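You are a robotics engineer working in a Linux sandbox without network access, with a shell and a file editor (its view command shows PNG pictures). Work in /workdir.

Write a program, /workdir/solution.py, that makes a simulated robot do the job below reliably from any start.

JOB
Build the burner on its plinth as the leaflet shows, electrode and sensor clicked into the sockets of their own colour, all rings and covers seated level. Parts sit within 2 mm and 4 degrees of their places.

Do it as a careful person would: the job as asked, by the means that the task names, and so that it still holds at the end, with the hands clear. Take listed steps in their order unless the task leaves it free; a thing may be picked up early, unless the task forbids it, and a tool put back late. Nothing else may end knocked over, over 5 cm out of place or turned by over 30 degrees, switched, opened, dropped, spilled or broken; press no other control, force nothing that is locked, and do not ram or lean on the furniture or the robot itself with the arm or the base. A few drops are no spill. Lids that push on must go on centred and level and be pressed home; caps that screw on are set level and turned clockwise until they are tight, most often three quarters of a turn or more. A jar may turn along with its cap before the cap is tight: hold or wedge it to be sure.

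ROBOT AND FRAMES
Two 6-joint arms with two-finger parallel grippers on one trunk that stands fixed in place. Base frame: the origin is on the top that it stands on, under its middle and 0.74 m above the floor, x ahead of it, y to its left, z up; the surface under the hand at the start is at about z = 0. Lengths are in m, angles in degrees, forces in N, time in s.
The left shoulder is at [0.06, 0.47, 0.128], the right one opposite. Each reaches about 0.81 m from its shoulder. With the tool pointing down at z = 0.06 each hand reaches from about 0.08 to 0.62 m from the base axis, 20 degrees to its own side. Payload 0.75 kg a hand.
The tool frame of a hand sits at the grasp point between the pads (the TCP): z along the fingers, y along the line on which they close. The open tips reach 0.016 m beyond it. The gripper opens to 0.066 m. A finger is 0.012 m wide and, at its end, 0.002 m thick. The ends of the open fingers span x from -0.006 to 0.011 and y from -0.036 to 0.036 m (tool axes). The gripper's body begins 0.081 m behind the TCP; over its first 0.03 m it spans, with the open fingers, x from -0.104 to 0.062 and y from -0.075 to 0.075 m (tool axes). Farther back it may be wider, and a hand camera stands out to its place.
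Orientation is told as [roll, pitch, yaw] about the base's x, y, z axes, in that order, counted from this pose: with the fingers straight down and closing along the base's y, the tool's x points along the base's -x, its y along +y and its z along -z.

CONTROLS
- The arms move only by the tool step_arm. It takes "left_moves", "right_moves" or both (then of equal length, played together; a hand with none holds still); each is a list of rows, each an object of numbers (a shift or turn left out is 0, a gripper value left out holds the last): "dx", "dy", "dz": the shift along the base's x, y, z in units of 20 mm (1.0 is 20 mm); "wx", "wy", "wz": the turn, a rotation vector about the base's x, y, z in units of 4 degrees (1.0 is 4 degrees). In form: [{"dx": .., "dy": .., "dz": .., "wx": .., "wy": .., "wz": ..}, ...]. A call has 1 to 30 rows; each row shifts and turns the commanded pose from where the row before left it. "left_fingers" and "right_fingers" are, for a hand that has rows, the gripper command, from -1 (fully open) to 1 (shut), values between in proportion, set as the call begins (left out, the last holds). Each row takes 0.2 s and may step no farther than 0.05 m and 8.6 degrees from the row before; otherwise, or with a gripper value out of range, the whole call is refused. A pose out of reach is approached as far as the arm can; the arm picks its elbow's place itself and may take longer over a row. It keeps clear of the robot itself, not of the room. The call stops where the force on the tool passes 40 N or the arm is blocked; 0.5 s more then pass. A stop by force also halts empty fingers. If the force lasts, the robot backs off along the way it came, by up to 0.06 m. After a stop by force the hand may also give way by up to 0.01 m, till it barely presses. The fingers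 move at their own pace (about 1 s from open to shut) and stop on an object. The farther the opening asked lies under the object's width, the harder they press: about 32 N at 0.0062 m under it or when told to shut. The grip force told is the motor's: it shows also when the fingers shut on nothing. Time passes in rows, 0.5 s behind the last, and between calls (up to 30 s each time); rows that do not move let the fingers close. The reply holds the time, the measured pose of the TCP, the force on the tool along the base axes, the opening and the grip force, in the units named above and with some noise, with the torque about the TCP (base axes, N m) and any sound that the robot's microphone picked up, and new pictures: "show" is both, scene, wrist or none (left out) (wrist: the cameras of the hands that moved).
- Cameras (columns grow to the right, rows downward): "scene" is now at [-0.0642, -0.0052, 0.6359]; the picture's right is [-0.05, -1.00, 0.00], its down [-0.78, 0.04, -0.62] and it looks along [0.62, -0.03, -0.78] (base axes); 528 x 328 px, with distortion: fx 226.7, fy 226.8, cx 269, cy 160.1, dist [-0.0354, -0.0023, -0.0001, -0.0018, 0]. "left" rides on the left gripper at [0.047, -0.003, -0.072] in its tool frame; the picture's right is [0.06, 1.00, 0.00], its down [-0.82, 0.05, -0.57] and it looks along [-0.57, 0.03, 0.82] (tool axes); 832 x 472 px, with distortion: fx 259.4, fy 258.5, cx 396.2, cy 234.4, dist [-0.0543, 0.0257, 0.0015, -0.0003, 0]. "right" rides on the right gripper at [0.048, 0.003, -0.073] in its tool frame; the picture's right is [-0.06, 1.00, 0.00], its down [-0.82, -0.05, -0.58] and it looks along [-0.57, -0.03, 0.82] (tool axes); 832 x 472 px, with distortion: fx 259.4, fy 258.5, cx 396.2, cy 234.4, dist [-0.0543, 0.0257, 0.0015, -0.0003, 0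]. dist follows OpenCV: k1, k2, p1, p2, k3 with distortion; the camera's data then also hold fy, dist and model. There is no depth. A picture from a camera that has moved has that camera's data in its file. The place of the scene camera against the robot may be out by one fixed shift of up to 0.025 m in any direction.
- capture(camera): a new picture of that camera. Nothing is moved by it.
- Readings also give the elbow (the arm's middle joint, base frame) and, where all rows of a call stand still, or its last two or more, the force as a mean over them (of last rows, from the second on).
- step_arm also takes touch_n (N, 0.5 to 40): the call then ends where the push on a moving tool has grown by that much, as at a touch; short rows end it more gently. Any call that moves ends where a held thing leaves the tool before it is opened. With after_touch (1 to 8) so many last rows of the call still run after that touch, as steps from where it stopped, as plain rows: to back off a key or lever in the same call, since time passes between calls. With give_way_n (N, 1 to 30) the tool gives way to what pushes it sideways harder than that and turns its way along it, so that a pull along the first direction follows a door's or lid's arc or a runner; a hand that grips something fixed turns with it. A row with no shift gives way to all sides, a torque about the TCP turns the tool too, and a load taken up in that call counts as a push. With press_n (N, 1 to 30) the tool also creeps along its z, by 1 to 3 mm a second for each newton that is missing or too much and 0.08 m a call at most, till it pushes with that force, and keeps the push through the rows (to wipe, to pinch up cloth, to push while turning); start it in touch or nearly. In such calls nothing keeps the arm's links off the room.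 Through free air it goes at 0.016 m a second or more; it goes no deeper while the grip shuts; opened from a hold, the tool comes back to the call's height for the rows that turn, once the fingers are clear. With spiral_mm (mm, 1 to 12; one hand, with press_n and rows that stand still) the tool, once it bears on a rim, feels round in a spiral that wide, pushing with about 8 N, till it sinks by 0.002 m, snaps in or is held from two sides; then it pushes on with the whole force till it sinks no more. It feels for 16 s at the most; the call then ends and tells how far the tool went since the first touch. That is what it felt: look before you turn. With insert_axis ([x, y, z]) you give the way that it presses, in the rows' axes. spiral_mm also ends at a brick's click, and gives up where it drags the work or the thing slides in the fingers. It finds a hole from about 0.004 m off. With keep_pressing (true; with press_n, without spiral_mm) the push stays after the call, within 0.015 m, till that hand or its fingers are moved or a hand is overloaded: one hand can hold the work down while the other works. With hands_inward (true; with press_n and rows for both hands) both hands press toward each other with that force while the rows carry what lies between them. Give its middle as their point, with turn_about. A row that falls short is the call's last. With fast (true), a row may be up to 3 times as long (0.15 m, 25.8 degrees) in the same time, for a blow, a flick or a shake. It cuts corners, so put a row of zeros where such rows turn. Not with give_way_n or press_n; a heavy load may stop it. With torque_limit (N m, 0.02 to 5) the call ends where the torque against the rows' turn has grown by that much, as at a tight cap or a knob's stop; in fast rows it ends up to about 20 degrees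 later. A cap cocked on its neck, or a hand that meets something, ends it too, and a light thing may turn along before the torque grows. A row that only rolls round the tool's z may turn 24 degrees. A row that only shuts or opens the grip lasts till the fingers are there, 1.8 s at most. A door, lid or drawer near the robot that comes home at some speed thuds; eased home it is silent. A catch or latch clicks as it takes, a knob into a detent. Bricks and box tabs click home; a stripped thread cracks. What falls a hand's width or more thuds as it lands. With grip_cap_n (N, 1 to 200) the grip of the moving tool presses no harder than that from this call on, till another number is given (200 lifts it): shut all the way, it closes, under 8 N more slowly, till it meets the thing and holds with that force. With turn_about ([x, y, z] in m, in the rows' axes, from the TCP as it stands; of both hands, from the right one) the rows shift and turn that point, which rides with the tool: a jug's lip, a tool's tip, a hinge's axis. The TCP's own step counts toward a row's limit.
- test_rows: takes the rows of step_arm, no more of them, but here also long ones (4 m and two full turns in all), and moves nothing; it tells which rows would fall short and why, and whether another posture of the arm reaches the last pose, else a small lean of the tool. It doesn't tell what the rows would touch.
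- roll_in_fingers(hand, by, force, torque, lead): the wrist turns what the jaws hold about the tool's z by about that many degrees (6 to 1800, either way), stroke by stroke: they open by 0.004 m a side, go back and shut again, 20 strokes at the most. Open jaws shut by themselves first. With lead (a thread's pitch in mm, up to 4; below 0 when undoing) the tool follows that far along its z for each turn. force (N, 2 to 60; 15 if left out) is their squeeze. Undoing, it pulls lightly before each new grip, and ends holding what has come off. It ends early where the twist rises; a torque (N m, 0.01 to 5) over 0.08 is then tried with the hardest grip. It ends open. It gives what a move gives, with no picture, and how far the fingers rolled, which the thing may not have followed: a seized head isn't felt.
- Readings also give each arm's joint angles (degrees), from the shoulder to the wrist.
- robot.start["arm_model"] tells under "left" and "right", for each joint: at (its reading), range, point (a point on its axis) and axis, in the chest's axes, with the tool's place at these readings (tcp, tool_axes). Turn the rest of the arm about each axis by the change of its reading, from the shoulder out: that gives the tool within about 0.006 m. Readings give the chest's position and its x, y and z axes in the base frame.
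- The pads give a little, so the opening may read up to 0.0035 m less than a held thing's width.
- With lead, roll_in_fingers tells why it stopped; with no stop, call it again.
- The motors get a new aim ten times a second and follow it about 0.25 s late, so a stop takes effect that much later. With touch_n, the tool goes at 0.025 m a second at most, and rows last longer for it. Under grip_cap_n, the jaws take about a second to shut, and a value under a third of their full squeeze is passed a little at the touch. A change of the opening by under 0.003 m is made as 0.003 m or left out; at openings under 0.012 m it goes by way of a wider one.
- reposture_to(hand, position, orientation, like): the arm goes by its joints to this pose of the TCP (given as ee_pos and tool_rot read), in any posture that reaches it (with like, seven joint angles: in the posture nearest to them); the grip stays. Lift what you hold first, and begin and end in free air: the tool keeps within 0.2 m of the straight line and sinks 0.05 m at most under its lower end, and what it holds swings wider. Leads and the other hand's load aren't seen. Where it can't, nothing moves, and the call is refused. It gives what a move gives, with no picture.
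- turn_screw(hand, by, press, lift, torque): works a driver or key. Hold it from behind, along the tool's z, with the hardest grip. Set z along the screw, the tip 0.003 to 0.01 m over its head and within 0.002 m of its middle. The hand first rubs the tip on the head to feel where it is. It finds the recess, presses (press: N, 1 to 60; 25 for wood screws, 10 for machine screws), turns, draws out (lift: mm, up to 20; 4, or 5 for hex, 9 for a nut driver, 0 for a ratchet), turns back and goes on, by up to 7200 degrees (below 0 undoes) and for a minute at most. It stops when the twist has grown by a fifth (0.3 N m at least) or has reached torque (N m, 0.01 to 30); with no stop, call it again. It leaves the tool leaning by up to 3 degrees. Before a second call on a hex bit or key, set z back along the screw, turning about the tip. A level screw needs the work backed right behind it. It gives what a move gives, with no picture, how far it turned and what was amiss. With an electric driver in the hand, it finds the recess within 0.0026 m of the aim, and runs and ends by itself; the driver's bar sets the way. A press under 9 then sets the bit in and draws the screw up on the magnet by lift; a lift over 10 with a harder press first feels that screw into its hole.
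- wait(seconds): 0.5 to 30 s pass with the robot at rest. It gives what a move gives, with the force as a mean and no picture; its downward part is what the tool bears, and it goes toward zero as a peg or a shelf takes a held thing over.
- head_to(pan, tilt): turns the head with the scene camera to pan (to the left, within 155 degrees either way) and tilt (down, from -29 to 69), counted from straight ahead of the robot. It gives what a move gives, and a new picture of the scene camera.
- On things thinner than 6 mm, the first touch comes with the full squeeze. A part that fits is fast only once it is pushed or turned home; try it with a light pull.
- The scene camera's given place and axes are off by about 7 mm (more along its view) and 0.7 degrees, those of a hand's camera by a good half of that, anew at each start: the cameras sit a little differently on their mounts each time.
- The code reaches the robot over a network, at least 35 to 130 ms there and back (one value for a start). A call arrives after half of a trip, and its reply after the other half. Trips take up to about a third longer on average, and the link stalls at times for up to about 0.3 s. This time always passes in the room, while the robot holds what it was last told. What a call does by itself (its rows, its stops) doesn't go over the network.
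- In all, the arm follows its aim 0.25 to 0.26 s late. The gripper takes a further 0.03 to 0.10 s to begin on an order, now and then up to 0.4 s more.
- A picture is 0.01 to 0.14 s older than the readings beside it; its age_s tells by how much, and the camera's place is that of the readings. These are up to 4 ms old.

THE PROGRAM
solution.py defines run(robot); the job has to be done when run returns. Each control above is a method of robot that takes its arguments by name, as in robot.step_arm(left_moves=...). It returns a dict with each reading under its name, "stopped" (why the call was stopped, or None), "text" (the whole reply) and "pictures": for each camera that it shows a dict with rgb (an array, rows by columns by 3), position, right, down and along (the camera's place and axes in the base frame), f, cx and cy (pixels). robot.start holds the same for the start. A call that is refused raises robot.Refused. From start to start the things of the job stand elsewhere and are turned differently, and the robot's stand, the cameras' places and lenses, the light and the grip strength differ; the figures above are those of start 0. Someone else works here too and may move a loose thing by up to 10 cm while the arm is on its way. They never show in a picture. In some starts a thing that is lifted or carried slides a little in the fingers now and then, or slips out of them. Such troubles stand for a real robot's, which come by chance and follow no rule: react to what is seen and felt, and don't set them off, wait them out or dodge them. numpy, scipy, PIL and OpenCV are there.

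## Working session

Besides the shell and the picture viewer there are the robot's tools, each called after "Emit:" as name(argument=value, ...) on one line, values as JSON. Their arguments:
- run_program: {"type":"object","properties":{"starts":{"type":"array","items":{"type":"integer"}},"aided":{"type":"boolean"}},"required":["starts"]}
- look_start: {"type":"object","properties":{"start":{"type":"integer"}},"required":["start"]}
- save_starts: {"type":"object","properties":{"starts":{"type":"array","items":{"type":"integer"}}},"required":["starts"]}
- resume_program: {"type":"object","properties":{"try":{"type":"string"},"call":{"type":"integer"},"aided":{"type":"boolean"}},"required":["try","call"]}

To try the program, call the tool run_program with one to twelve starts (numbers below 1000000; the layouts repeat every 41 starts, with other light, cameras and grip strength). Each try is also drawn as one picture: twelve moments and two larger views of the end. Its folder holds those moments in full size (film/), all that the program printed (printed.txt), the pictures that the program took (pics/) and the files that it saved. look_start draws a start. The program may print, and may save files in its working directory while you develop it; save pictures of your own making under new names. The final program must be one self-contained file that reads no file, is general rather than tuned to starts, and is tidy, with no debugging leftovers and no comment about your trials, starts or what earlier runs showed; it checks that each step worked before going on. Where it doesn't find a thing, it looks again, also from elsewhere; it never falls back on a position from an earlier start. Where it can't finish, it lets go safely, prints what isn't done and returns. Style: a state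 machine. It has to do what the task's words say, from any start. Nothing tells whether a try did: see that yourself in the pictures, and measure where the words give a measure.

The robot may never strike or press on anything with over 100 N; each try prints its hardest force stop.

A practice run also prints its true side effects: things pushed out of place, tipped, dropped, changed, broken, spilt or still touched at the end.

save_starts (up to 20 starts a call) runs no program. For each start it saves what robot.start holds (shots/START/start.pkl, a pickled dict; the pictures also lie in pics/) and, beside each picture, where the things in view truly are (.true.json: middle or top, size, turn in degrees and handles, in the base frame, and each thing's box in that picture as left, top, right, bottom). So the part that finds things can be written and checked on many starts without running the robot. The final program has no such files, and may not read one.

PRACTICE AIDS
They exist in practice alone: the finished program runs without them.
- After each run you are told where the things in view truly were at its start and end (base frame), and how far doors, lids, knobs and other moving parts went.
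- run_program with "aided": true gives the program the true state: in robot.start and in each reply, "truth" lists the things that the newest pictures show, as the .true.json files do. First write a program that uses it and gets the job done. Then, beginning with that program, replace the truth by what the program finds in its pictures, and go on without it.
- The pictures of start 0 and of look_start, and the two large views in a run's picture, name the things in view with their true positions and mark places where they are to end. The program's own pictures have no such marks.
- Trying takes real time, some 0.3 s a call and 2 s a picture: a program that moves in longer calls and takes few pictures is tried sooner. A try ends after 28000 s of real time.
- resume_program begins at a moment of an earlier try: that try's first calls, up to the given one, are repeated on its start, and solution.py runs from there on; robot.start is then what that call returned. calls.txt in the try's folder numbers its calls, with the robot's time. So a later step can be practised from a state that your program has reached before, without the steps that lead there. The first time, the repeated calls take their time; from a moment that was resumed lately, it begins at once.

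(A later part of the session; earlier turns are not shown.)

```bash
cd /workdir; cat src/e_arm.py
```

```text
# ---------------------------------------------------------------- the arms

class Trouble(Exception):
    """A step did not work out."""


def away_from_trunk(frame):
    return unit(frame[:3, 3] * (1, 1, 0))


class Ear:
    """Counts by their sounds how many pins are latched: a latch snaps as it takes and pops as it lets go."""

    def __init__(self):
        self.latched = 0

    def listen(self, reply):
        for sound in re.findall(r'snap|pop', ' '.join(re.findall(r'heard:.*', reply['text']))):
            self.latched = min(self.latched + 1, len(SOCKETS)) if sound == 'snap' else max(self.latched - 1, 0)
        trace('heard', re.findall(r'heard:.*', reply['text']), self.latched) if 'heard' in reply['text'] else None
        return reply


class Arm:
    """One arm with its gripper and camera. Poses are true ones, as far as base, offsets, flange and mount are known.

    The joints are soft and sticky: each stays put while its aim is within PLAY of it, and a small step
    ends within SCATTER of where it should. STIFFNESS is in N m per radian.
    """

    JOINTS = [0, 1, 3, 4, 5, 6]
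    SHOULDER = np.eye(6)[1]
    PLAY = np.array([0.2, 1.2, 0.35, 0.2, 0.2, 0.2]) * DEG
    SCATTER = np.array([0.05, 0, 0, 0.1, 0.15, 0.15]) * DEG
    STIFFNESS = np.array([230.0, 230.0, 450.0, 130.0, 130.0, 130.0])
    BEARING = 0.9 * DEG
    MOST_SAG = np.array([15 * MM] * 3 + [3 * DEG] * 3)
    LOWEST = np.array([-160, -95, 18, -120, 25, -165]) * DEG
    HIGHEST = np.array([160, 66, 165, 120, 122, 165]) * DEG

    def __init__(self, robot, side, ear):
        self.robot, self.side, self.ear = robot, side, ear
        self.sign = 1 if side == 'left' else -1
        model, chest = robot.start['arm_model'][side], np.array(robot.start['chest position'])
        self.model_joints = np.array(model['at'])[self.JOINTS] * DEG
        self.model_tool = pose(np.array(model['tcp']) + chest, squared_up(model['tool_axes']))
        self.pivots = np.array(model['point'])[self.JOINTS] + chest
        self.axes = unit(np.array(model['axis'])[self.JOINTS])
        self.set_errors(np.zeros(18))
        self.drag = self.PLAY[1]
        self.read(robot.start)
        self.nominal_mount = inverse(self.reading) @ View(robot.start['pictures'][side]).frame
        self.mount = self.nominal_mount
        self.aim = self.joints
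        self.command = pose(self.reading[:3, 3], FINGERS_DOWN)
        self.sag = gap(self.reading, self.command)

    def set_errors(self, errors):
        """Take these errors of the joints' readings, of the flange's pose and of the base's pose, six each."""
        self.errors, self.offsets = errors, errors[:6]
        self.flange = nudged(np.eye(4), errors[6:12])
        self.base = nudged(pose(self.pivots[0]), errors[12:]) @ pose(-self.pivots[0])

    def kinematics(self, joints):
        """The tool's frame as the motors tell it, and its Jacobian, for one or many sets of joint angles."""
        frame = np.broadcast_to(np.eye(4), joints.shape[:-1] + (4, 4))
        axes, pivots = [], []
        for axis, pivot, angle in zip(self.axes, self.pivots, np.moveaxis(joints - self.model_joints, -1, 0)):
            axes.append(frame[..., :3, :3] @ axis)
            pivots.append(frame[..., :3, :3] @ pivot + frame[..., :3, 3])
            twist = pose(np.cross(pivot, axis), cross_matrix(axis)) - np.diag([0, 0, 0, 1])
            angle = angle[..., None, None]
            frame = frame @ (np.eye(4) + np.sin(angle) * twist + (1 - np.cos(angle)) * (twist @ twist))
        frame = frame @ self.model_tool
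        axes, levers = np.stack(axes, -2), frame[..., None, :3, 3] - np.stack(pivots, -2)
        return frame, np.swapaxes(np.concatenate([np.cross(axes, levers), axes], -1), -1, -2)

    def tool(self, joints=None):
        return self.base @ self.kinematics((self.joints if joints is None else joints) + self.offsets)[0] @ self.flange

    def heading(self, places):
        return np.arctan2(places[..., 1] - self.pivots[0, 1], places[..., 0] - self.pivots[0, 0])

    def solve(self, goals, seeds=None):
        """Joint angles for one or many tool poses, and by how much they keep inside the limits (below 0: no way)."""
        goals = inverse(self.base) @ np.asarray(goals) @ inverse(self.flange)
        joints = seeds
        if seeds is None:
            heading = self.heading(goals[..., :3, 3])
            joints = np.zeros(heading.shape + (6,)) + np.array([0, 15, 75, 0, 80, 0]) * DEG
            joints[..., 0] = heading * self.axes[0, 2]
            roll = wrap(heading - np.arctan2(-goals[..., 0, 1], goals[..., 1, 1]))
            joints[..., 5] = roll * self.axes[0, 2]
        for _ in range(20):
            frames, jacobians = self.kinematics(joints + self.offsets)
            errors = gap(goals, frames)
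            reached = np.abs(errors).max(-1) < 1e-5
            if reached.all():
                break
            transposed = np.swapaxes(jacobians, -1, -2)
            steps = np.linalg.solve(transposed @ jacobians + 1e-6 * np.eye(6), transposed @ errors[..., None])[..., 0]
            joints = joints + steps / np.maximum(1, np.abs(steps).max(-1, keepdims=True) / 0.3)
        joints = wrap(joints)
        return joints, np.where(reached, np.minimum(joints - self.LOWEST, self.HIGHEST - joints).min(-1), -1.0)

    def read(self, reply):
        """Take in a reply; the joint angles are refined by the tool's pose, which is told more finely."""
        turned = Rotation.from_euler('xyz', reply[self.side + '_tool_rot'], degrees=True).as_matrix()
        self.reading = pose(reply[self.side + '_ee_pos'], turned @ FINGERS_DOWN)
        self.opening = reply[self.side + '_opening']
        self.force = np.array(reply[self.side + '_contact_force'])
        joints = np.array(reply[self.side + '_joint angles'])[self.JOINTS] * DEG
        frame, jacobian = self.kinematics(joints)
        weights = np.array([10.0] * 3 + [1.0] * 3)
        self.joints = joints + np.linalg.lstsq(np.vstack([jacobian * weights[:, None], np.eye(6)]),
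                                               np.r_[gap(self.reading, frame) * weights, np.zeros(6)], rcond=None)[0]

    def rows_to(self, aims, split=True):
        """The rows that take the joints' aim through the given ones, and the command that they end on."""
        rows, command = [], self.command
        for frame in self.kinematics(np.array(aims))[0]:
            step = gap(nudged(frame, -self.sag), command)
            command = nudged(command, step)
            count = int(max(np.linalg.norm(step[:3]) / 0.049, np.linalg.norm(step[3:]) / (8.4 * DEG))) * split + 1
            row = np.r_[step[:3] / 0.02, step[3:] / (4 * DEG)] / count
            rows += [dict(zip(('dx', 'dy', 'dz', 'wx', 'wy', 'wz'), row.tolist()))] * count
        return rows, command

    def send(self, aims, in_touch=False, **options):
        """Play the aims. In free air, what the joints then lag behind by more than their play is put down to sag."""
        rows, command = self.rows_to(aims)
        for first in range(0, len(rows), 30):
            last = first + 30 >= len(rows)
            reply = self.robot.step_arm(**{self.side + '_moves': rows[first:first + 30]}, **(options if last else {}))
            self.read(self.ear.listen(reply))
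            if reply['stopped'] or 'out of reach' in reply['text']:
                trace('!!', reply['stopped'], [line[:200] for line in reply['text'].split('\n') if 'reach' in line])
                self.command, self.aim = self.reading, self.joints
                self.sag = self.sag.clip(-self.MOST_SAG, self.MOST_SAG)
                if in_touch or np.linalg.norm(gap(self.tool(aims[-1]), self.tool())[:3]) < 0.015:
                    return reply
                raise Trouble('the arm was stopped on its way')
        self.command, self.aim = command, np.array(aims[-1])
        if not in_touch:
            self.aim = self.joints + np.clip(self.aim - self.joints, -self.PLAY, self.PLAY)
            self.sag = gap(self.kinematics(self.aim)[0], self.command)
        return reply

    def led(self, path):
        """Aims that run ahead of a path of joint angles by the joints' play."""
        steps = np.diff(np.vstack([self.joints, path]), axis=0)
        return path + self.PLAY * np.clip(steps / (0.1 * DEG), -1, 1)

    def line_to(self, goal, start, stride):
        """Joint angles along the straight line from the start's joint angles to a tool pose."""
        origin = self.tool(start)
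        way = gap(goal, origin)
        count = int(max(np.linalg.norm(way[:3]) / stride, np.linalg.norm(way[3:]) / (5 * DEG))) + 1
        frames = [nudged(origin, way * (i + 1) / count) for i in range(count)]
        return self.solve(frames, np.tile(start, (count, 1)))[0]

    def arc_to(self, goal, start):
        """Joint angles that swing from the start's to a tool pose, with the tool in a flat arch."""
        end, origin = self.solve(goal)[0], self.tool(start)
        distance = np.linalg.norm(goal[:3, 3] - origin[:3, 3])
        count = int(max(distance / 0.03, np.abs(end - start).max() / (7 * DEG))) + 3
        shares = (1 - np.cos(np.pi * np.arange(1, count + 1) / count)) / 2
        path = start + np.outer(shares, end - start)
        frames = self.tool(path)
        arch = min(0.1 * distance, 0.02) * np.sin(np.pi * shares)
        frames[:, 2, 3] = origin[2, 3] + shares * (goal[2, 3] - origin[2, 3]) + arch
        arched, margins = self.solve(frames, path)
        return np.where(margins[:, None] > 0, arched, path)

    def glide(self, goal, stride=0.012, **options):
        return self.send(self.led(self.line_to(goal, self.joints, stride)), **options)

    def swing(self, goal, **options):
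        reply = self.send(self.led(self.arc_to(goal, self.joints)), **options)
        trace('swing', self.side, fmt(gap(goal, self.tool())), 'q', np.round(self.joints / DEG))
        return reply

    def allows(self, *goals, margin=0.0):
        """Whether the robot finds the way through these poses in reach and clear of itself, by that margin."""
        goals = [shifted(goal, -margin * away_from_trunk(goal)) for goal in goals]
        path = self.arc_to(goals[0], self.joints)
        for goal in goals[1:]:
            path = np.vstack([path, self.line_to(goal, path[-1], 0.03)])
        rows = self.rows_to(path[::-(len(path) // 30 + 1)][::-1], split=False)[0]
        text = self.ear.listen(self.robot.test_rows(**{self.side + '_moves': rows}))['text']
        trace('allows', text) if 'fall short' in text else None
        return 'fall short' not in text

    def dipped(self, carried, height, joints=None):
        """The joint angles at which the shoulder alone brings a frame that rides with the tool to that height."""
        joints = self.joints if joints is None else joints
        for _ in range(4):
            place = (self.tool(joints) @ carried)[:3, 3]
            joints = joints + self.SHOULDER * (place[2] - height) / np.linalg.norm(place[:2] - self.pivots[0, :2])
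        return joints

    def lower_shoulder(self, angle):
        count = int(abs(angle) / (0.3 * DEG)) + 1
        self.send([self.aim + self.SHOULDER * angle * (i + 1) / count for i in range(count)], in_touch=True)

    def ease_shoulder(self):
        """Take the shoulder's aim back into its play, so that it neither creeps on nor bears down."""
        self.send([np.where(self.SHOULDER, self.joints + self.drag - 0.8 * self.PLAY, self.aim)], in_touch=True)

    def hover(self, carried, height):
        """Come down to that height through free air by the shoulder alone; what it then lags by is its drag."""
        for _ in range(5):
            way = (self.dipped(carried, height) - self.joints)[1]
            if way < 0.13 * DEG:
                break
            self.lower_shoulder(way)
            self.drag = np.clip((self.aim - self.joints)[1], 0.6 * DEG, 2 * DEG)
        trace('hover', round(((self.tool() @ carried)[2, 3] - height) / MM, 1), _, 'drag', round(self.drag / DEG, 2))

    def dip(self, carried, height):
        """From hovering go on down by the shoulder alone, so that the other joints stay as they are."""
        self.lower_shoulder((self.dipped(carried, height) - self.aim)[1] + self.drag)

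    def sink(self, carried, height):
        """Dip to that height in steps that bear down only lightly, till there or held up."""
        trace_history = []
        for _ in range(6):
            before, way = self.joints, (self.dipped(carried, height) - self.joints)[1]
            self.lower_shoulder(before[1] + self.drag + min(way, self.BEARING) - self.aim[1])
            trace_history.append(round(float((self.joints - before)[1] / DEG), 2))
            if way < self.BEARING or (self.joints - before)[1] < 0.2 * self.BEARING:
                break
        trace('sink', trace_history, self.force)

    def stir(self):
        """While the shoulder bears down, lead the tool round a spiral with the wrist; tells whether it then sank."""
        start, wrist = self.joints, [3, 4]
        across = np.linalg.inv(self.kinematics(start)[1][:2, wrist])
        for index in range(1, 16):
            radius, angle = min(1 + 0.15 * index, 2.6) * MM * (index < 15), index * 65 * DEG
            aim, goal = self.aim.copy(), start[wrist] + across @ (radius * np.cos(angle), radius * np.sin(angle))
            aim[wrist] = goal + self.PLAY[wrist] * np.sign(goal - self.joints[wrist])
            self.send([aim], in_touch=True)
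            if (self.joints - start)[1] > 0.4 * self.BEARING:
                trace('stir', index, round(float((self.joints - start)[1] / DEG), 2))
                return True
        trace('stir failed', round(float((self.joints - start)[1] / DEG), 2))
        return False

    def rise(self, height):
        """Go up by about that much by the shoulder alone."""
        start = np.where(self.SHOULDER, self.joints - self.PLAY, self.aim)
        way = self.dipped(np.eye(4), self.tool()[2, 3] + height) - self.joints
        self.send([start + way * share for share in np.linspace(0, 1, 5)], in_touch=True)

    def steer(self, goal, carried, yaw_margin):
        """Turn base and wrist a little, so that a dip takes a frame that rides with the tool through the goal."""
        weights = 1 / np.array([0.6 * MM] * 3 + [1.3 * DEG, 1.3 * DEG, yaw_margin])
        trace_history = []
        for reluctance in np.linspace(1, 5, 12):
            joints = self.dipped(carried, goal[2, 3])
            tool = self.tool(joints)
            error = gap(goal, tool @ carried) * weights
            trace_history.append((round(float(np.linalg.norm(error[:3]) * 0.6), 1), round(float(np.linalg.norm(error[3:])), 1)))
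            jacobian = self.kinematics(joints + self.offsets)[1]
            jacobian[:3] -= cross_matrix(tool[:3, :3] @ carried[:3, 3]) @ jacobian[3:]
            step = self.sparing_step(jacobian * weights[:, None], error, reluctance)
            if not step.any():
                break
            trace_history.append(''.join(map(str, np.flatnonzero(step))))
            lead = np.maximum((self.aim - self.joints) * np.sign(step), 0.7 * self.PLAY)
            self.send([np.where(step, self.joints + step + np.sign(step) * lead, self.aim)], in_touch=True)
        trace('steer', *trace_history, fmt(error / weights))

    def sparing_step(self, jacobian, error, reluctance):
        """The step of base and wrist that leaves the least error, counting a cost for each joint that is moved."""
        costs = reluctance * (0.25 + 0.5 * (jacobian ** 2).sum(0) * self.SCATTER ** 2)
        choices = []
        for base, *wrist in itertools.product((False, True), repeat=4):
            used = np.array([base, True, False, *wrist])
            step, columns = np.zeros(6), jacobian[:, used]
            step[used] = np.linalg.solve(columns.T @ columns + np.eye(used.sum()) * 0.03 / DEG ** 2, columns.T @ error)
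            choices.append((((error - jacobian @ step) ** 2).sum() + costs[used].sum(), step))
        return min(choices, key=lambda choice: choice[0])[1] * (1 - self.SHOULDER)

    def press(self, force):
        """Aim the soft joints further on, so that the tool bears down harder by that force."""
        way = self.kinematics(self.joints)[1][:3].T @ (-force * UP) / self.STIFFNESS
        self.send([self.aim + way / 2, self.aim + way], in_touch=True)

    def relax(self):
        self.send([(self.aim + self.joints) / 2, self.joints], in_touch=True)

    def fingers(self, width):
        return {self.side + '_fingers': float(np.clip(1 - 2 * width / WIDEST, -1, 1))}

    def grip(self, width):
        self.send([self.aim], in_touch=True, **self.fingers(width))
        trace('grip', width, self.opening)

    def look(self):
        reply = self.send([self.aim], in_touch=True, show='wrist')
        view = View(reply['pictures'][self.side])
        view.arm, view.joints, view.opening = self, self.joints, self.opening
        self.place(view)
        trace_view(view)
        return view

    def place(self, view):
        """Give a picture of this hand its true camera frame, and mask the fingers in it."""
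        view.frame = self.mount
        fingers = []
        for corners, outward in zip(finger_corners(view.opening), (1, -1)):
            pixels = view.pixels(corners * MM)
            edge = view.middle[0] + 1500 * outward
            fingers.append([(edge, pixels[0, 1] - 25), pixels[0] + (60 * outward, -5), *pixels,
                            4 * pixels[4] - 3 * pixels[3], (edge, 2000)])
        view.mask(fingers)
        view.frame = self.tool(view.joints) @ self.mount
```

```bash
cd /workdir; cat src/g_part.py src/h_table.py src/i_plan.py
```

```text
# ---------------------------------------------------------------- the parts

class Part:
    """A part of the burner: its looks, how it is gripped, where it goes, and where it was last seen.

    heights: of its foot on the plinth when it is home, where it has to be best centred, and when it is clear (mm).
    walls, hold: the radii of the two faces that are gripped, and the height at which they are (mm).
    lean: the lean of the fingers that lets the hand's camera see it best (degrees).
    light, warm: the ranges of its brightness against the picture's, and of its red over its blue.
    tilts: how it may rest (degrees off upright).
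    """

    def __init__(self, name, shape, heights, walls, hold, lean, light, warm, tilts):
        self.name, self.shape, self.light, self.warm, self.tilts = name, shape, light, warm, tilts
        self.loose = shape not in (PIN, TUBE, HEAD)
        self.round_shape = HEAD_ROUND if shape is HEAD else shape
        self.seat, self.entry, self.clear = UP * heights[0] * MM, heights[1] * MM, heights[2] * MM
        self.grip_point, self.width = np.array([0, np.mean(walls), hold]) * MM, np.ptp(walls) * MM
        self.least_match = {PIN: 0.28, TUBE: 0.33}.get(shape, 0.25)
        self.by_wall, self.lean = min(walls) > 0, lean * DEG
        self.frame, self.not_at = None, collections.deque(maxlen=3)
        self.carried = self.maybe_on_seat = self.placed = False

    def middle(self, frame=None):
        return carry(self.frame if frame is None else frame, UP * self.shape.height / 2)

    def backed_off(self, tool):
        """The pose of a tool that grips it, drawn back till the fingers are clear."""
        return tool @ pose(-UP * (self.shape.height - self.grip_point[2] + 14 * MM))

    def is_down(self, offset, slack=0.0):
        """Whether it is low and level enough at that offset from its seat; a pin stands higher till it is latched."""
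        rise, rocking = offset[2], np.hypot(*offset[3:5]) * self.shape.radius
        return rise < (2.7 if self.shape is PIN else 1.7) * MM + slack and rocking < 2.5 * MM + slack

    def missed_at(self, place):
        return any(np.linalg.norm((place - other)[:2]) < 0.015 for other in self.not_at)

    def resting(self, tilt):
        """The frames, one for each way that it may be tipped so far, in which it rests on the table's origin."""
        frames = []
        for way in np.arange(0, 360, 360 if tilt == 0 else 45 if tilt < 60 else 15) * DEG:
            axes = turn(np.array([np.cos(way), np.sin(way), 0]) * tilt * DEG)
            frames.append(pose((*-axes[:2, 2] * self.shape.height / 2, -(self.shape.points @ axes[2]).min()), axes))
        return frames

    def examine(self, place, floors, views, width=6 * MM):
        """The pose, however it rests, that fits best with its middle near that place."""
        views = [view for view in views if view.shows(view.pixels(place))] or views
        shifts = np.vstack([grid(width, 1.5 * MM) + (place[0], place[1], floor) for floor in floors])
        guesses = []
        for tilt in self.tilts:
            for frame in self.resting(tilt):
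                frames = around(frame, shifts)
                scores = edge_scores(self.round_shape, frames, views, 80)
                guesses.append((scores.max(), frames[scores.argmax()]))
        guesses.sort(key=lambda guess: -guess[0])
        frame = max((self.settle(self.round_shape, frame, views, 5 * DEG) for _, frame in guesses[:3]),
                    key=lambda sighting: sighting.match).frame
        if self.shape is HEAD:
            turns = around(frame, turns=np.outer(np.arange(0, 360, 2) * DEG, frame[:3, 2]))
            frame = best_fit(HEAD_KEYS, turns, views, [1e-4] * 5 + [2 * DEG]).frame
        return self.confirm(frame, views, [MM] * 3 + [DEG] * 3, FINE)

    @staticmethod
    def settle(shape, guess, views, tilt):
        """The best fit within a few millimetres of a guess whose tilt is that doubtful."""
        jolts = around(guess, grid(2.4 * MM, 0.8 * MM, 3 * MM, 1.5 * MM))
        return best_fit(shape, jolts, views, [2 * MM] * 3 + [tilt] * 3, 2, CLOSE[1:])

    def refine(self, guess, views):
        return self.confirm(self.settle(self.shape, guess, views, DEG).frame, views, [MM] * 3 + [DEG] * 3, FINE)

    def confirm(self, guess, views, spread, reaches=CLOSE):
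        """Fit it from a guess; the match is marked down as far as the colour there is not the part's."""
        seen = fit(self.shape, guess, views, spread, reaches)
        tint = tint_of(self.round_shape, seen.frame, views)
        misses = [max(low - value, value - high, 0) for value, (low, high) in zip(tint, (self.light, self.warm))]
        trace_tint(seen, tint)
        seen.match *= np.exp(-(misses[0] / 0.16) ** 2 - (misses[1] / 0.1) ** 2)
        return seen


def tint_of(shape, frame, views):
    """The brightness and the warmth of the colour that the pictures have on a shape."""
    colours = np.vstack([view.colours(shape, frame) / view.brightness for view in views])
    red, green, blue = np.median(colours, 0) if len(colours) else np.zeros(3)
    return (red + green + blue) / 3, (red - blue) / (red + blue + 1e-6)


def burner_parts():
    """The parts in the leaflet's order."""
    white, copper = ((0.55, 3), (0.05, 0.35)), ((0.3, 1.15), (0.43, 1))
    steel, mirror = ((0.55, 3), (0.03, 0.47)), ((0.5, 3), (0.03, 0.62))
    brass, black = ((0.33, 3), (0.33, 1)), ((0, 0.56), (0.03, 0.33))
    return [Part('spark electrode', PIN, (32.4, 40.5, 42.5), (-5.1, 5.1), 22, 15, *white, (0, 90)),
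            Part('flame sensor', PIN, (32.4, 40.5, 42.5), (-5.1, 5.1), 22, 15, *copper, (0, 90)),
            Part('mixing tube', TUBE, (32.7, 42.5, 45), (-13.5, 13.5), 23, 20, *mirror, (0, 90)),
            Part('spoked head', HEAD, (39, 61, 69), (43.3, 60), 13, 10, *steel, (0, 8)),
            Part('brass ring', BRASS_RING, (55, 58, 61), (48.2, 60), 12.5, 10, *brass, (0, 10)),
            Part('black ring', BLACK_RING, (63, 65, 69), (42.75, 62.5), 9, 10, *black, (0, 10)),
            Part('brass crown', CROWN, (55.2, 64, 68.3), (-22, 22), 12, 15, *brass, (0, 12, 22, 32)),
            Part('black cover', COVER, (67.6, 70, 74.2), (-24.5, 24.5), 9, 15, *black, (0, 12, 22, 32))]


# ---------------------------------------------------------------- what lies where

class Table:
    """The boards, the pins' holder, the loose parts and the burner as far as it is built."""

    def __init__(self, bench):
        self.bench, self.parts = bench, burner_parts()
        self.chart = Chart(1.5 * MM)
        self.boards, self.holder, self.stages = [], None, []

    def assign_sockets(self):
        """The copper sensor goes to the warmer of the two sockets, the white electrode to the other."""
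        warmths = [tint_of(Shape([socket]), self.bench.plinth, self.bench.views)[1] for socket in PLINTH_SOCKETS]
        trace('sockets', np.round(warmths, 2))
        for part, index in zip(self.parts, np.argsort(warmths)):
            part.seat[:2] = np.array(SOCKETS[index]) * MM
        self.stages = [PLINTH]
        for part in self.parts:
            self.stages.append(self.stages[-1].joined(part.shape, part.seat / MM))

    def next_part(self):
        return next((part for part in self.parts if not part.placed), None)

    def set_pins(self):
        """The pins that stand in their sockets."""
        return [part for part in self.parts if part.shape is PIN and part.placed]

    def burner(self):
        """The shape of the plinth with all that is on it."""
        return self.stages[sum(part.placed for part in self.parts)]

    def core(self):
        """The same without the rings and covers, which have some play."""
        return self.stages[sum(part.placed for part in self.parts[:4])]

    def travel_height(self):
        """The height at which a part's foot passes over everything."""
        return max(self.burner().height, 0.058) + 0.025

    def cluttered(self, views):
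        """The pictures with the holder and the burner as things that hide loose parts."""
        return [view.behind((HOLDER_TOP, self.holder), (self.burner(), self.bench.plinth)) for view in views]

    def find_plinth(self, views):
        """Find the plinth anew; of its quarter turns, the one nearest to what it had is taken."""
        bench = self.bench
        frame = find_square(views, PLINTH_AFAR, MM).frame
        quarters = np.round(wrap(yaw_of(bench.plinth) - yaw_of(frame)) / (np.pi / 2))
        frame = level_pose(*frame[:2, 3], 0, yaw_of(frame) + quarters * np.pi / 2)
        seen = fit(self.burner(), frame, views, [3 * MM, 3 * MM, MM, 0.3 * DEG, 0.3 * DEG, 2 * DEG])
        trace('find plinth', round(seen.match, 2), fmt(gap(seen.frame, bench.plinth)))
        if seen.match < 0.2:
            raise Trouble('the plinth was not found')
        bench.plinth = level_pose(*seen.frame[:2, 3], 0, yaw_of(seen.frame))

    def find_fixtures(self, views):
        """Find the green boards and the pins' holder."""
        green, cover = 0, 0
        for view in views:
            image, shown = self.chart.laid(view, 12 * MM)
            green = green + shown * (image[..., 1] - image[..., 0]) / (image[..., 1] + image[..., 0] + 1)
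            cover = cover + shown
        green = cv2.morphologyEx(np.uint8(green > 0.015 * cover), cv2.MORPH_OPEN, np.ones((5, 5)))
        self.boards = [cv2.convexHull(contour) for contour in cv2.findContours(green, cv2.RETR_EXTERNAL, cv2.CHAIN_APPROX_SIMPLE)[0]
                       if cv2.contourArea(contour) * self.chart.step ** 2 > 0.01]
        if not self.parts[1].placed:
            self.find_holder(views)

    def find_holder(self, views):
        filled = HOLDER.joined(PIN, HOLDER_PLACES[0]).joined(PIN, HOLDER_PLACES[1])
        frames = self.chart.spots(HOLDER, [level_pose(0, 0, 0, yaw * DEG) for yaw in range(0, 180, 6)], views, 8)
        frames += [] if self.holder is None else [self.holder]
        seen = max((fit(filled, frame, views, [5 * MM, 5 * MM, MM, 0.2 * DEG, 0.2 * DEG, 3 * DEG]) for frame in frames),
                   key=lambda sighting: sighting.match)
        self.holder = seen.frame
        trace('fixtures', len(self.boards), round(seen.match, 2), seen.frame[:3, 3])

    def relief(self, without=None, loose=True):
        """For each cell of the chart the height of what stands there."""
        heights = np.zeros(self.chart.places.shape[:2], np.float32)
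        for board in self.boards:
            cv2.fillConvexPoly(heights, board, 12 * MM)
            cv2.polylines(heights, [board], True, 12 * MM, 5)
        for shape, frame in ((HOLDER, self.holder), (PLINTH_BLOCK, self.bench.plinth)):
            cells = np.int32(self.chart.cells(carry(frame, shape.points))[::-1]).T
            cv2.fillConvexPoly(heights, cv2.convexHull(cells), shape.height)
        things = [(self.burner(), self.bench.plinth)]
        things += [(part.shape, part.frame) for part in self.parts
                   if loose and not part.placed and part.frame is not None and part is not without]
        for shape, frame in things:
            points = carry(frame, np.vstack([shape.skin, shape.points]))
            np.maximum.at(heights, self.chart.cells(points), points[:, 2])
        return heights

    def over(self, frame, half_x, half_y):
        """The cells of the chart that lie in a rectangle about the frame."""
        local = (self.chart.places - frame[:2, 3]) @ frame[:2, :2]
        return (np.abs(local) < (half_x, half_y)).all(2)

    def within(self, place, radius):
        return np.linalg.norm(self.chart.places - place[:2], axis=2) < radius

    def floors(self, part, place):
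        """The heights on which the part may rest with its middle near that place."""
        heights = self.relief(loose=False)[self.within(place, max(part.shape.radius, 0.015))]
        return np.linspace(heights.min(), heights.max(), 1 + int(np.ceil(np.ptp(heights) / (6.1 * MM))))

    def free_for(self, part):
        """The cells in reach where the part was not looked for in vain, and nothing else is known to be."""
        free = (self.chart.places[..., 0] < 0.53) & ~self.over(self.holder, 0.055, 0.018)
        for arm in self.bench.arms:
            free &= ~self.within(arm.pivots[0], 0.13)
        for other in self.parts:
            if other is not part and not other.placed and other.frame is not None:
                free &= ~self.within(other.middle(), max(other.shape.radius, 0.01))
        for place in part.not_at:
            free &= ~self.within(place, 0.015)
        return free

    def sightings(self, part, views):
        """Batches of the part's likeliest poses, each with the odds of that kind of place."""
        if part.maybe_on_seat:
            yield 1, [part.refine(self.bench.plinth @ pose(part.seat), [view.behind((self.burner(), self.bench.plinth)) for view in views])]
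        if part.shape is PIN:
            frames = [self.holder @ pose(np.array(place) * MM) for place in HOLDER_PLACES]
            yield 1 if part.carried else 2, [part.confirm(frame, views, [MM, MM, MM / 4] + [DEG] * 3) for frame in frames
                                             if not part.missed_at(part.middle(frame))]
        free, plinth = self.free_for(part), self.over(self.bench.plinth, 0.1, 0.1)
        for floors, region, odds in (((0, 12), free & ~plinth, 1), ((32, 45, 60), free & plinth, 1 if part.carried else 0.7)):
            for share, places in self.likely_places(part, views, floors, region):
                yield odds * share, [part.examine(place, self.floors(part, place), views) for place in places]

    def likely_places(self, part, views, floors, region):
        """Batches of places in the region, each with its odds: by the upright outline, by colour, by the lying outline."""
        def by_outline(tilt):
            frames = [shifted(frame, UP * floor * MM) for floor in floors for frame in part.resting(tilt)[:12]]
            keep = 3 if part.shape.radius > 0.05 else 6
            return [part.middle(frame) for frame in self.chart.spots(part.round_shape, frames, views, keep, region)]

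        yield 1, by_outline(0)
        if 90 in part.tilts:
            yield 1, self.chart.blobs(part.shape, floors[0] * MM, views, 4, region)
            yield 0.8, by_outline(90)

    def search(self, part, views):
        """Look for a part all over these pictures; it is left with the best pose found, or with none."""
        part.frame, best = None, 0.12
        for odds, batch in self.sightings(part, self.cluttered(views)):
            for seen in batch:
                trace_search(part, seen)
                if seen.match * odds > best:
                    part.frame, best = seen.frame, seen.match * odds
            if best > 0.36:
                break
        trace('search', part.name, round(best, 2), None if part.frame is None else (part.middle(), round(tilt_of(part.frame) / DEG)))

    def search_all(self, views):
        """Look for all loose parts, the large ones first."""
        loose = [part for part in self.parts if not part.placed]
        for part in loose:
            part.frame = None
        for part in sorted(loose, key=lambda part: -part.shape.radius):
            self.search(part, views)


# ---------------------------------------------------------------- choosing how to grip and how to set down

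PAD = np.array([3.0, 0, 11.0]) * MM
SPARES = np.array([7, 4.5, 3]) * MM


class Room:
    """Rates poses of a hand by how easily the arm reaches them and how much room there is round it."""

    GAPS = ((1, 12.0), (2, 3.0), (3, 1.0), (5, 0.3))

    def __init__(self, table, without=None):
        self.chart, self.travel_height = table.chart, table.travel_height()
        relief = table.relief(without)
        self.reliefs = [cv2.dilate(relief, cv2.getStructuringElement(cv2.MORPH_ELLIPSE, (2 * cells + 1,) * 2))
                        for cells, _ in self.GAPS]

    def crowding(self, tools, opening):
        fingers, body = (points @ tools[:, :3, :3].transpose(0, 2, 1) + tools[:, None, :3, 3] for points in hand_points(opening))
        cells, costs = self.chart.cells(fingers), 0
        for relief, (_, weight) in zip(self.reliefs, self.GAPS):
            depths = (relief[cells] - fingers[..., 2] + 1.5 * MM).clip(0, 4 * MM) / (4 * MM)
            costs = costs + weight * (depths.max(1) + 4 * depths.mean(1))
        low = (self.reliefs[-1][self.chart.cells(body)] - body[..., 2]).max(1) + 0.015
        far = (body[..., 0] - 0.72 * body[..., 2]).max(1) - 0.46
        return costs + (low.clip(0) / 0.005) ** 2 + (far.clip(0) / 0.03) ** 2

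    def openings(self, tools, width):
        """For each pose the best opening round a thing that wide, and its cost."""
        openings = np.minimum(width + 2 * SPARES, WIDEST)
        costs = np.array([self.crowding(tools, opening) + index for index, opening in enumerate(openings)])
        return openings[costs.argmin(0)], costs.min(0)

    def strain(self, arm, tools):
        joints, margins = arm.solve(tools)
        above = tools.copy()
        above[:, 2, 3] = self.travel_height + 0.035
        margins = np.minimum(margins, arm.solve(above, joints)[1])
        costs = (12 * DEG / margins.clip(DEG)) ** 2 + (joints[:, 3] / (35 * DEG)) ** 2 + (joints[:, 5] / (110 * DEG)) ** 2
        wrists = (tools[:, :2, 3] - 0.2 * tools[:, :2, 2])[:, None]
        forearms = wrists + np.linspace(0, 0.5, 6)[:, None] * (arm.pivots[0, :2] - wrists)
        by_trunk = (0.2 - np.linalg.norm(forearms, axis=2).min(1)).clip(0)
        return np.where(margins > 2 * DEG, costs + (by_trunk / 0.015) ** 2, np.inf)


def spun(frame, angles):
    return np.array([frame @ level_pose(0, 0, 0, angle) for angle in angles])


def grips_on(part):
    """Ways to hold the part, as poses of the tool in its frame, each with a cost; the fingers close along its y."""
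    lying = tilt_of(part.frame) > 45 * DEG
    leans = np.arange(-60, 61, 5) if lying else np.arange(-30, 31, 6)
    for flip in (0, np.pi) if part.by_wall else (0,):
        for lean in leans * DEG:
            for back in (0, 3.5 * MM) if lying else (0,):
                grip = hand_pose(part.grip_point, flip, -lean) @ pose(-PAD - UP * back)
                yield grip, ((lean - part.lean) / (18 * DEG)) ** 2 + back / (2 * MM)


def plan_grasps(table, part):
    """Ways (arm, tool pose in the part's frame, opening) to take the part so that it can be set down, best first."""
    spins = np.arange(0, 360, 7.5) * DEG
    before, after = Room(table), Room(table, part)
    seats = spun(table.bench.plinth @ pose(part.seat), spins)
    plans = []
    for grip, cost in grips_on(part):
        picks, places = spun(part.frame, spins) @ grip, seats @ grip
        openings, crowding = before.openings(picks, part.width)
        setting = after.openings(places, part.width)[1]
        for arm in table.bench.arms:
            placing = setting + after.strain(arm, places)
            costs = cost + crowding + before.strain(arm, picks) + (placing if part.shape is HEAD else placing.min())
            plans += [(costs[i], arm, level_pose(0, 0, 0, spins[i]) @ grip, openings[i]) for i in np.argsort(costs)[:13:4]]
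    return ranked(plans)


def plan_presses(table, part):
    """Ways (arm, tool pose in the part's frame, opening) to take a pin by its tip, best first."""
    room, opening = Room(table, part), 18 * MM
    leans, spins = np.array(list(itertools.product(range(0, 31, 6), range(0, 360, 15)))).T * DEG
    tools = np.array([hand_pose(carry(part.frame, PIN_TIP), spin, -lean) @ pose(-PAD) for lean, spin in zip(leans, spins)])
    costs = room.crowding(tools, opening) + (leans / (7 * DEG)) ** 2
    return ranked([(cost, arm, inverse(part.frame) @ tool, opening)
                   for arm in table.bench.arms for cost, tool in zip(costs + room.strain(arm, tools), tools)])


def ranked(plans):
    plans = sorted((plan for plan in plans if np.isfinite(plan[0])), key=lambda plan: plan[0])
    trace('plans', [(round(float(c), 1), a.side, round(tilt_of(g @ pose(axes=FINGERS_DOWN)) / DEG), round(o / MM)) for c, a, g, o in plans[:4]])
    if not plans:
        raise Trouble('it is out of reach')
    return [plan[1:] for plan in plans]


def plan_seats(table, part, arm, held):
    """The part's poses in the plinth's frame in which the arm can set it down as it holds it, best first."""
    spins = np.zeros(1) if part.shape is HEAD else np.arange(0, 360, 5) * DEG
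    seats = spun(pose(part.seat), spins)
    tools, room = table.bench.plinth @ seats @ inverse(held), Room(table, part)
    costs = room.openings(tools, part.width)[1] + room.strain(arm, tools)
    trace('seats', np.round(np.sort(costs)[:3], 1))
    return [seats[i] for i in np.argsort(costs) if np.isfinite(costs[i])]
```

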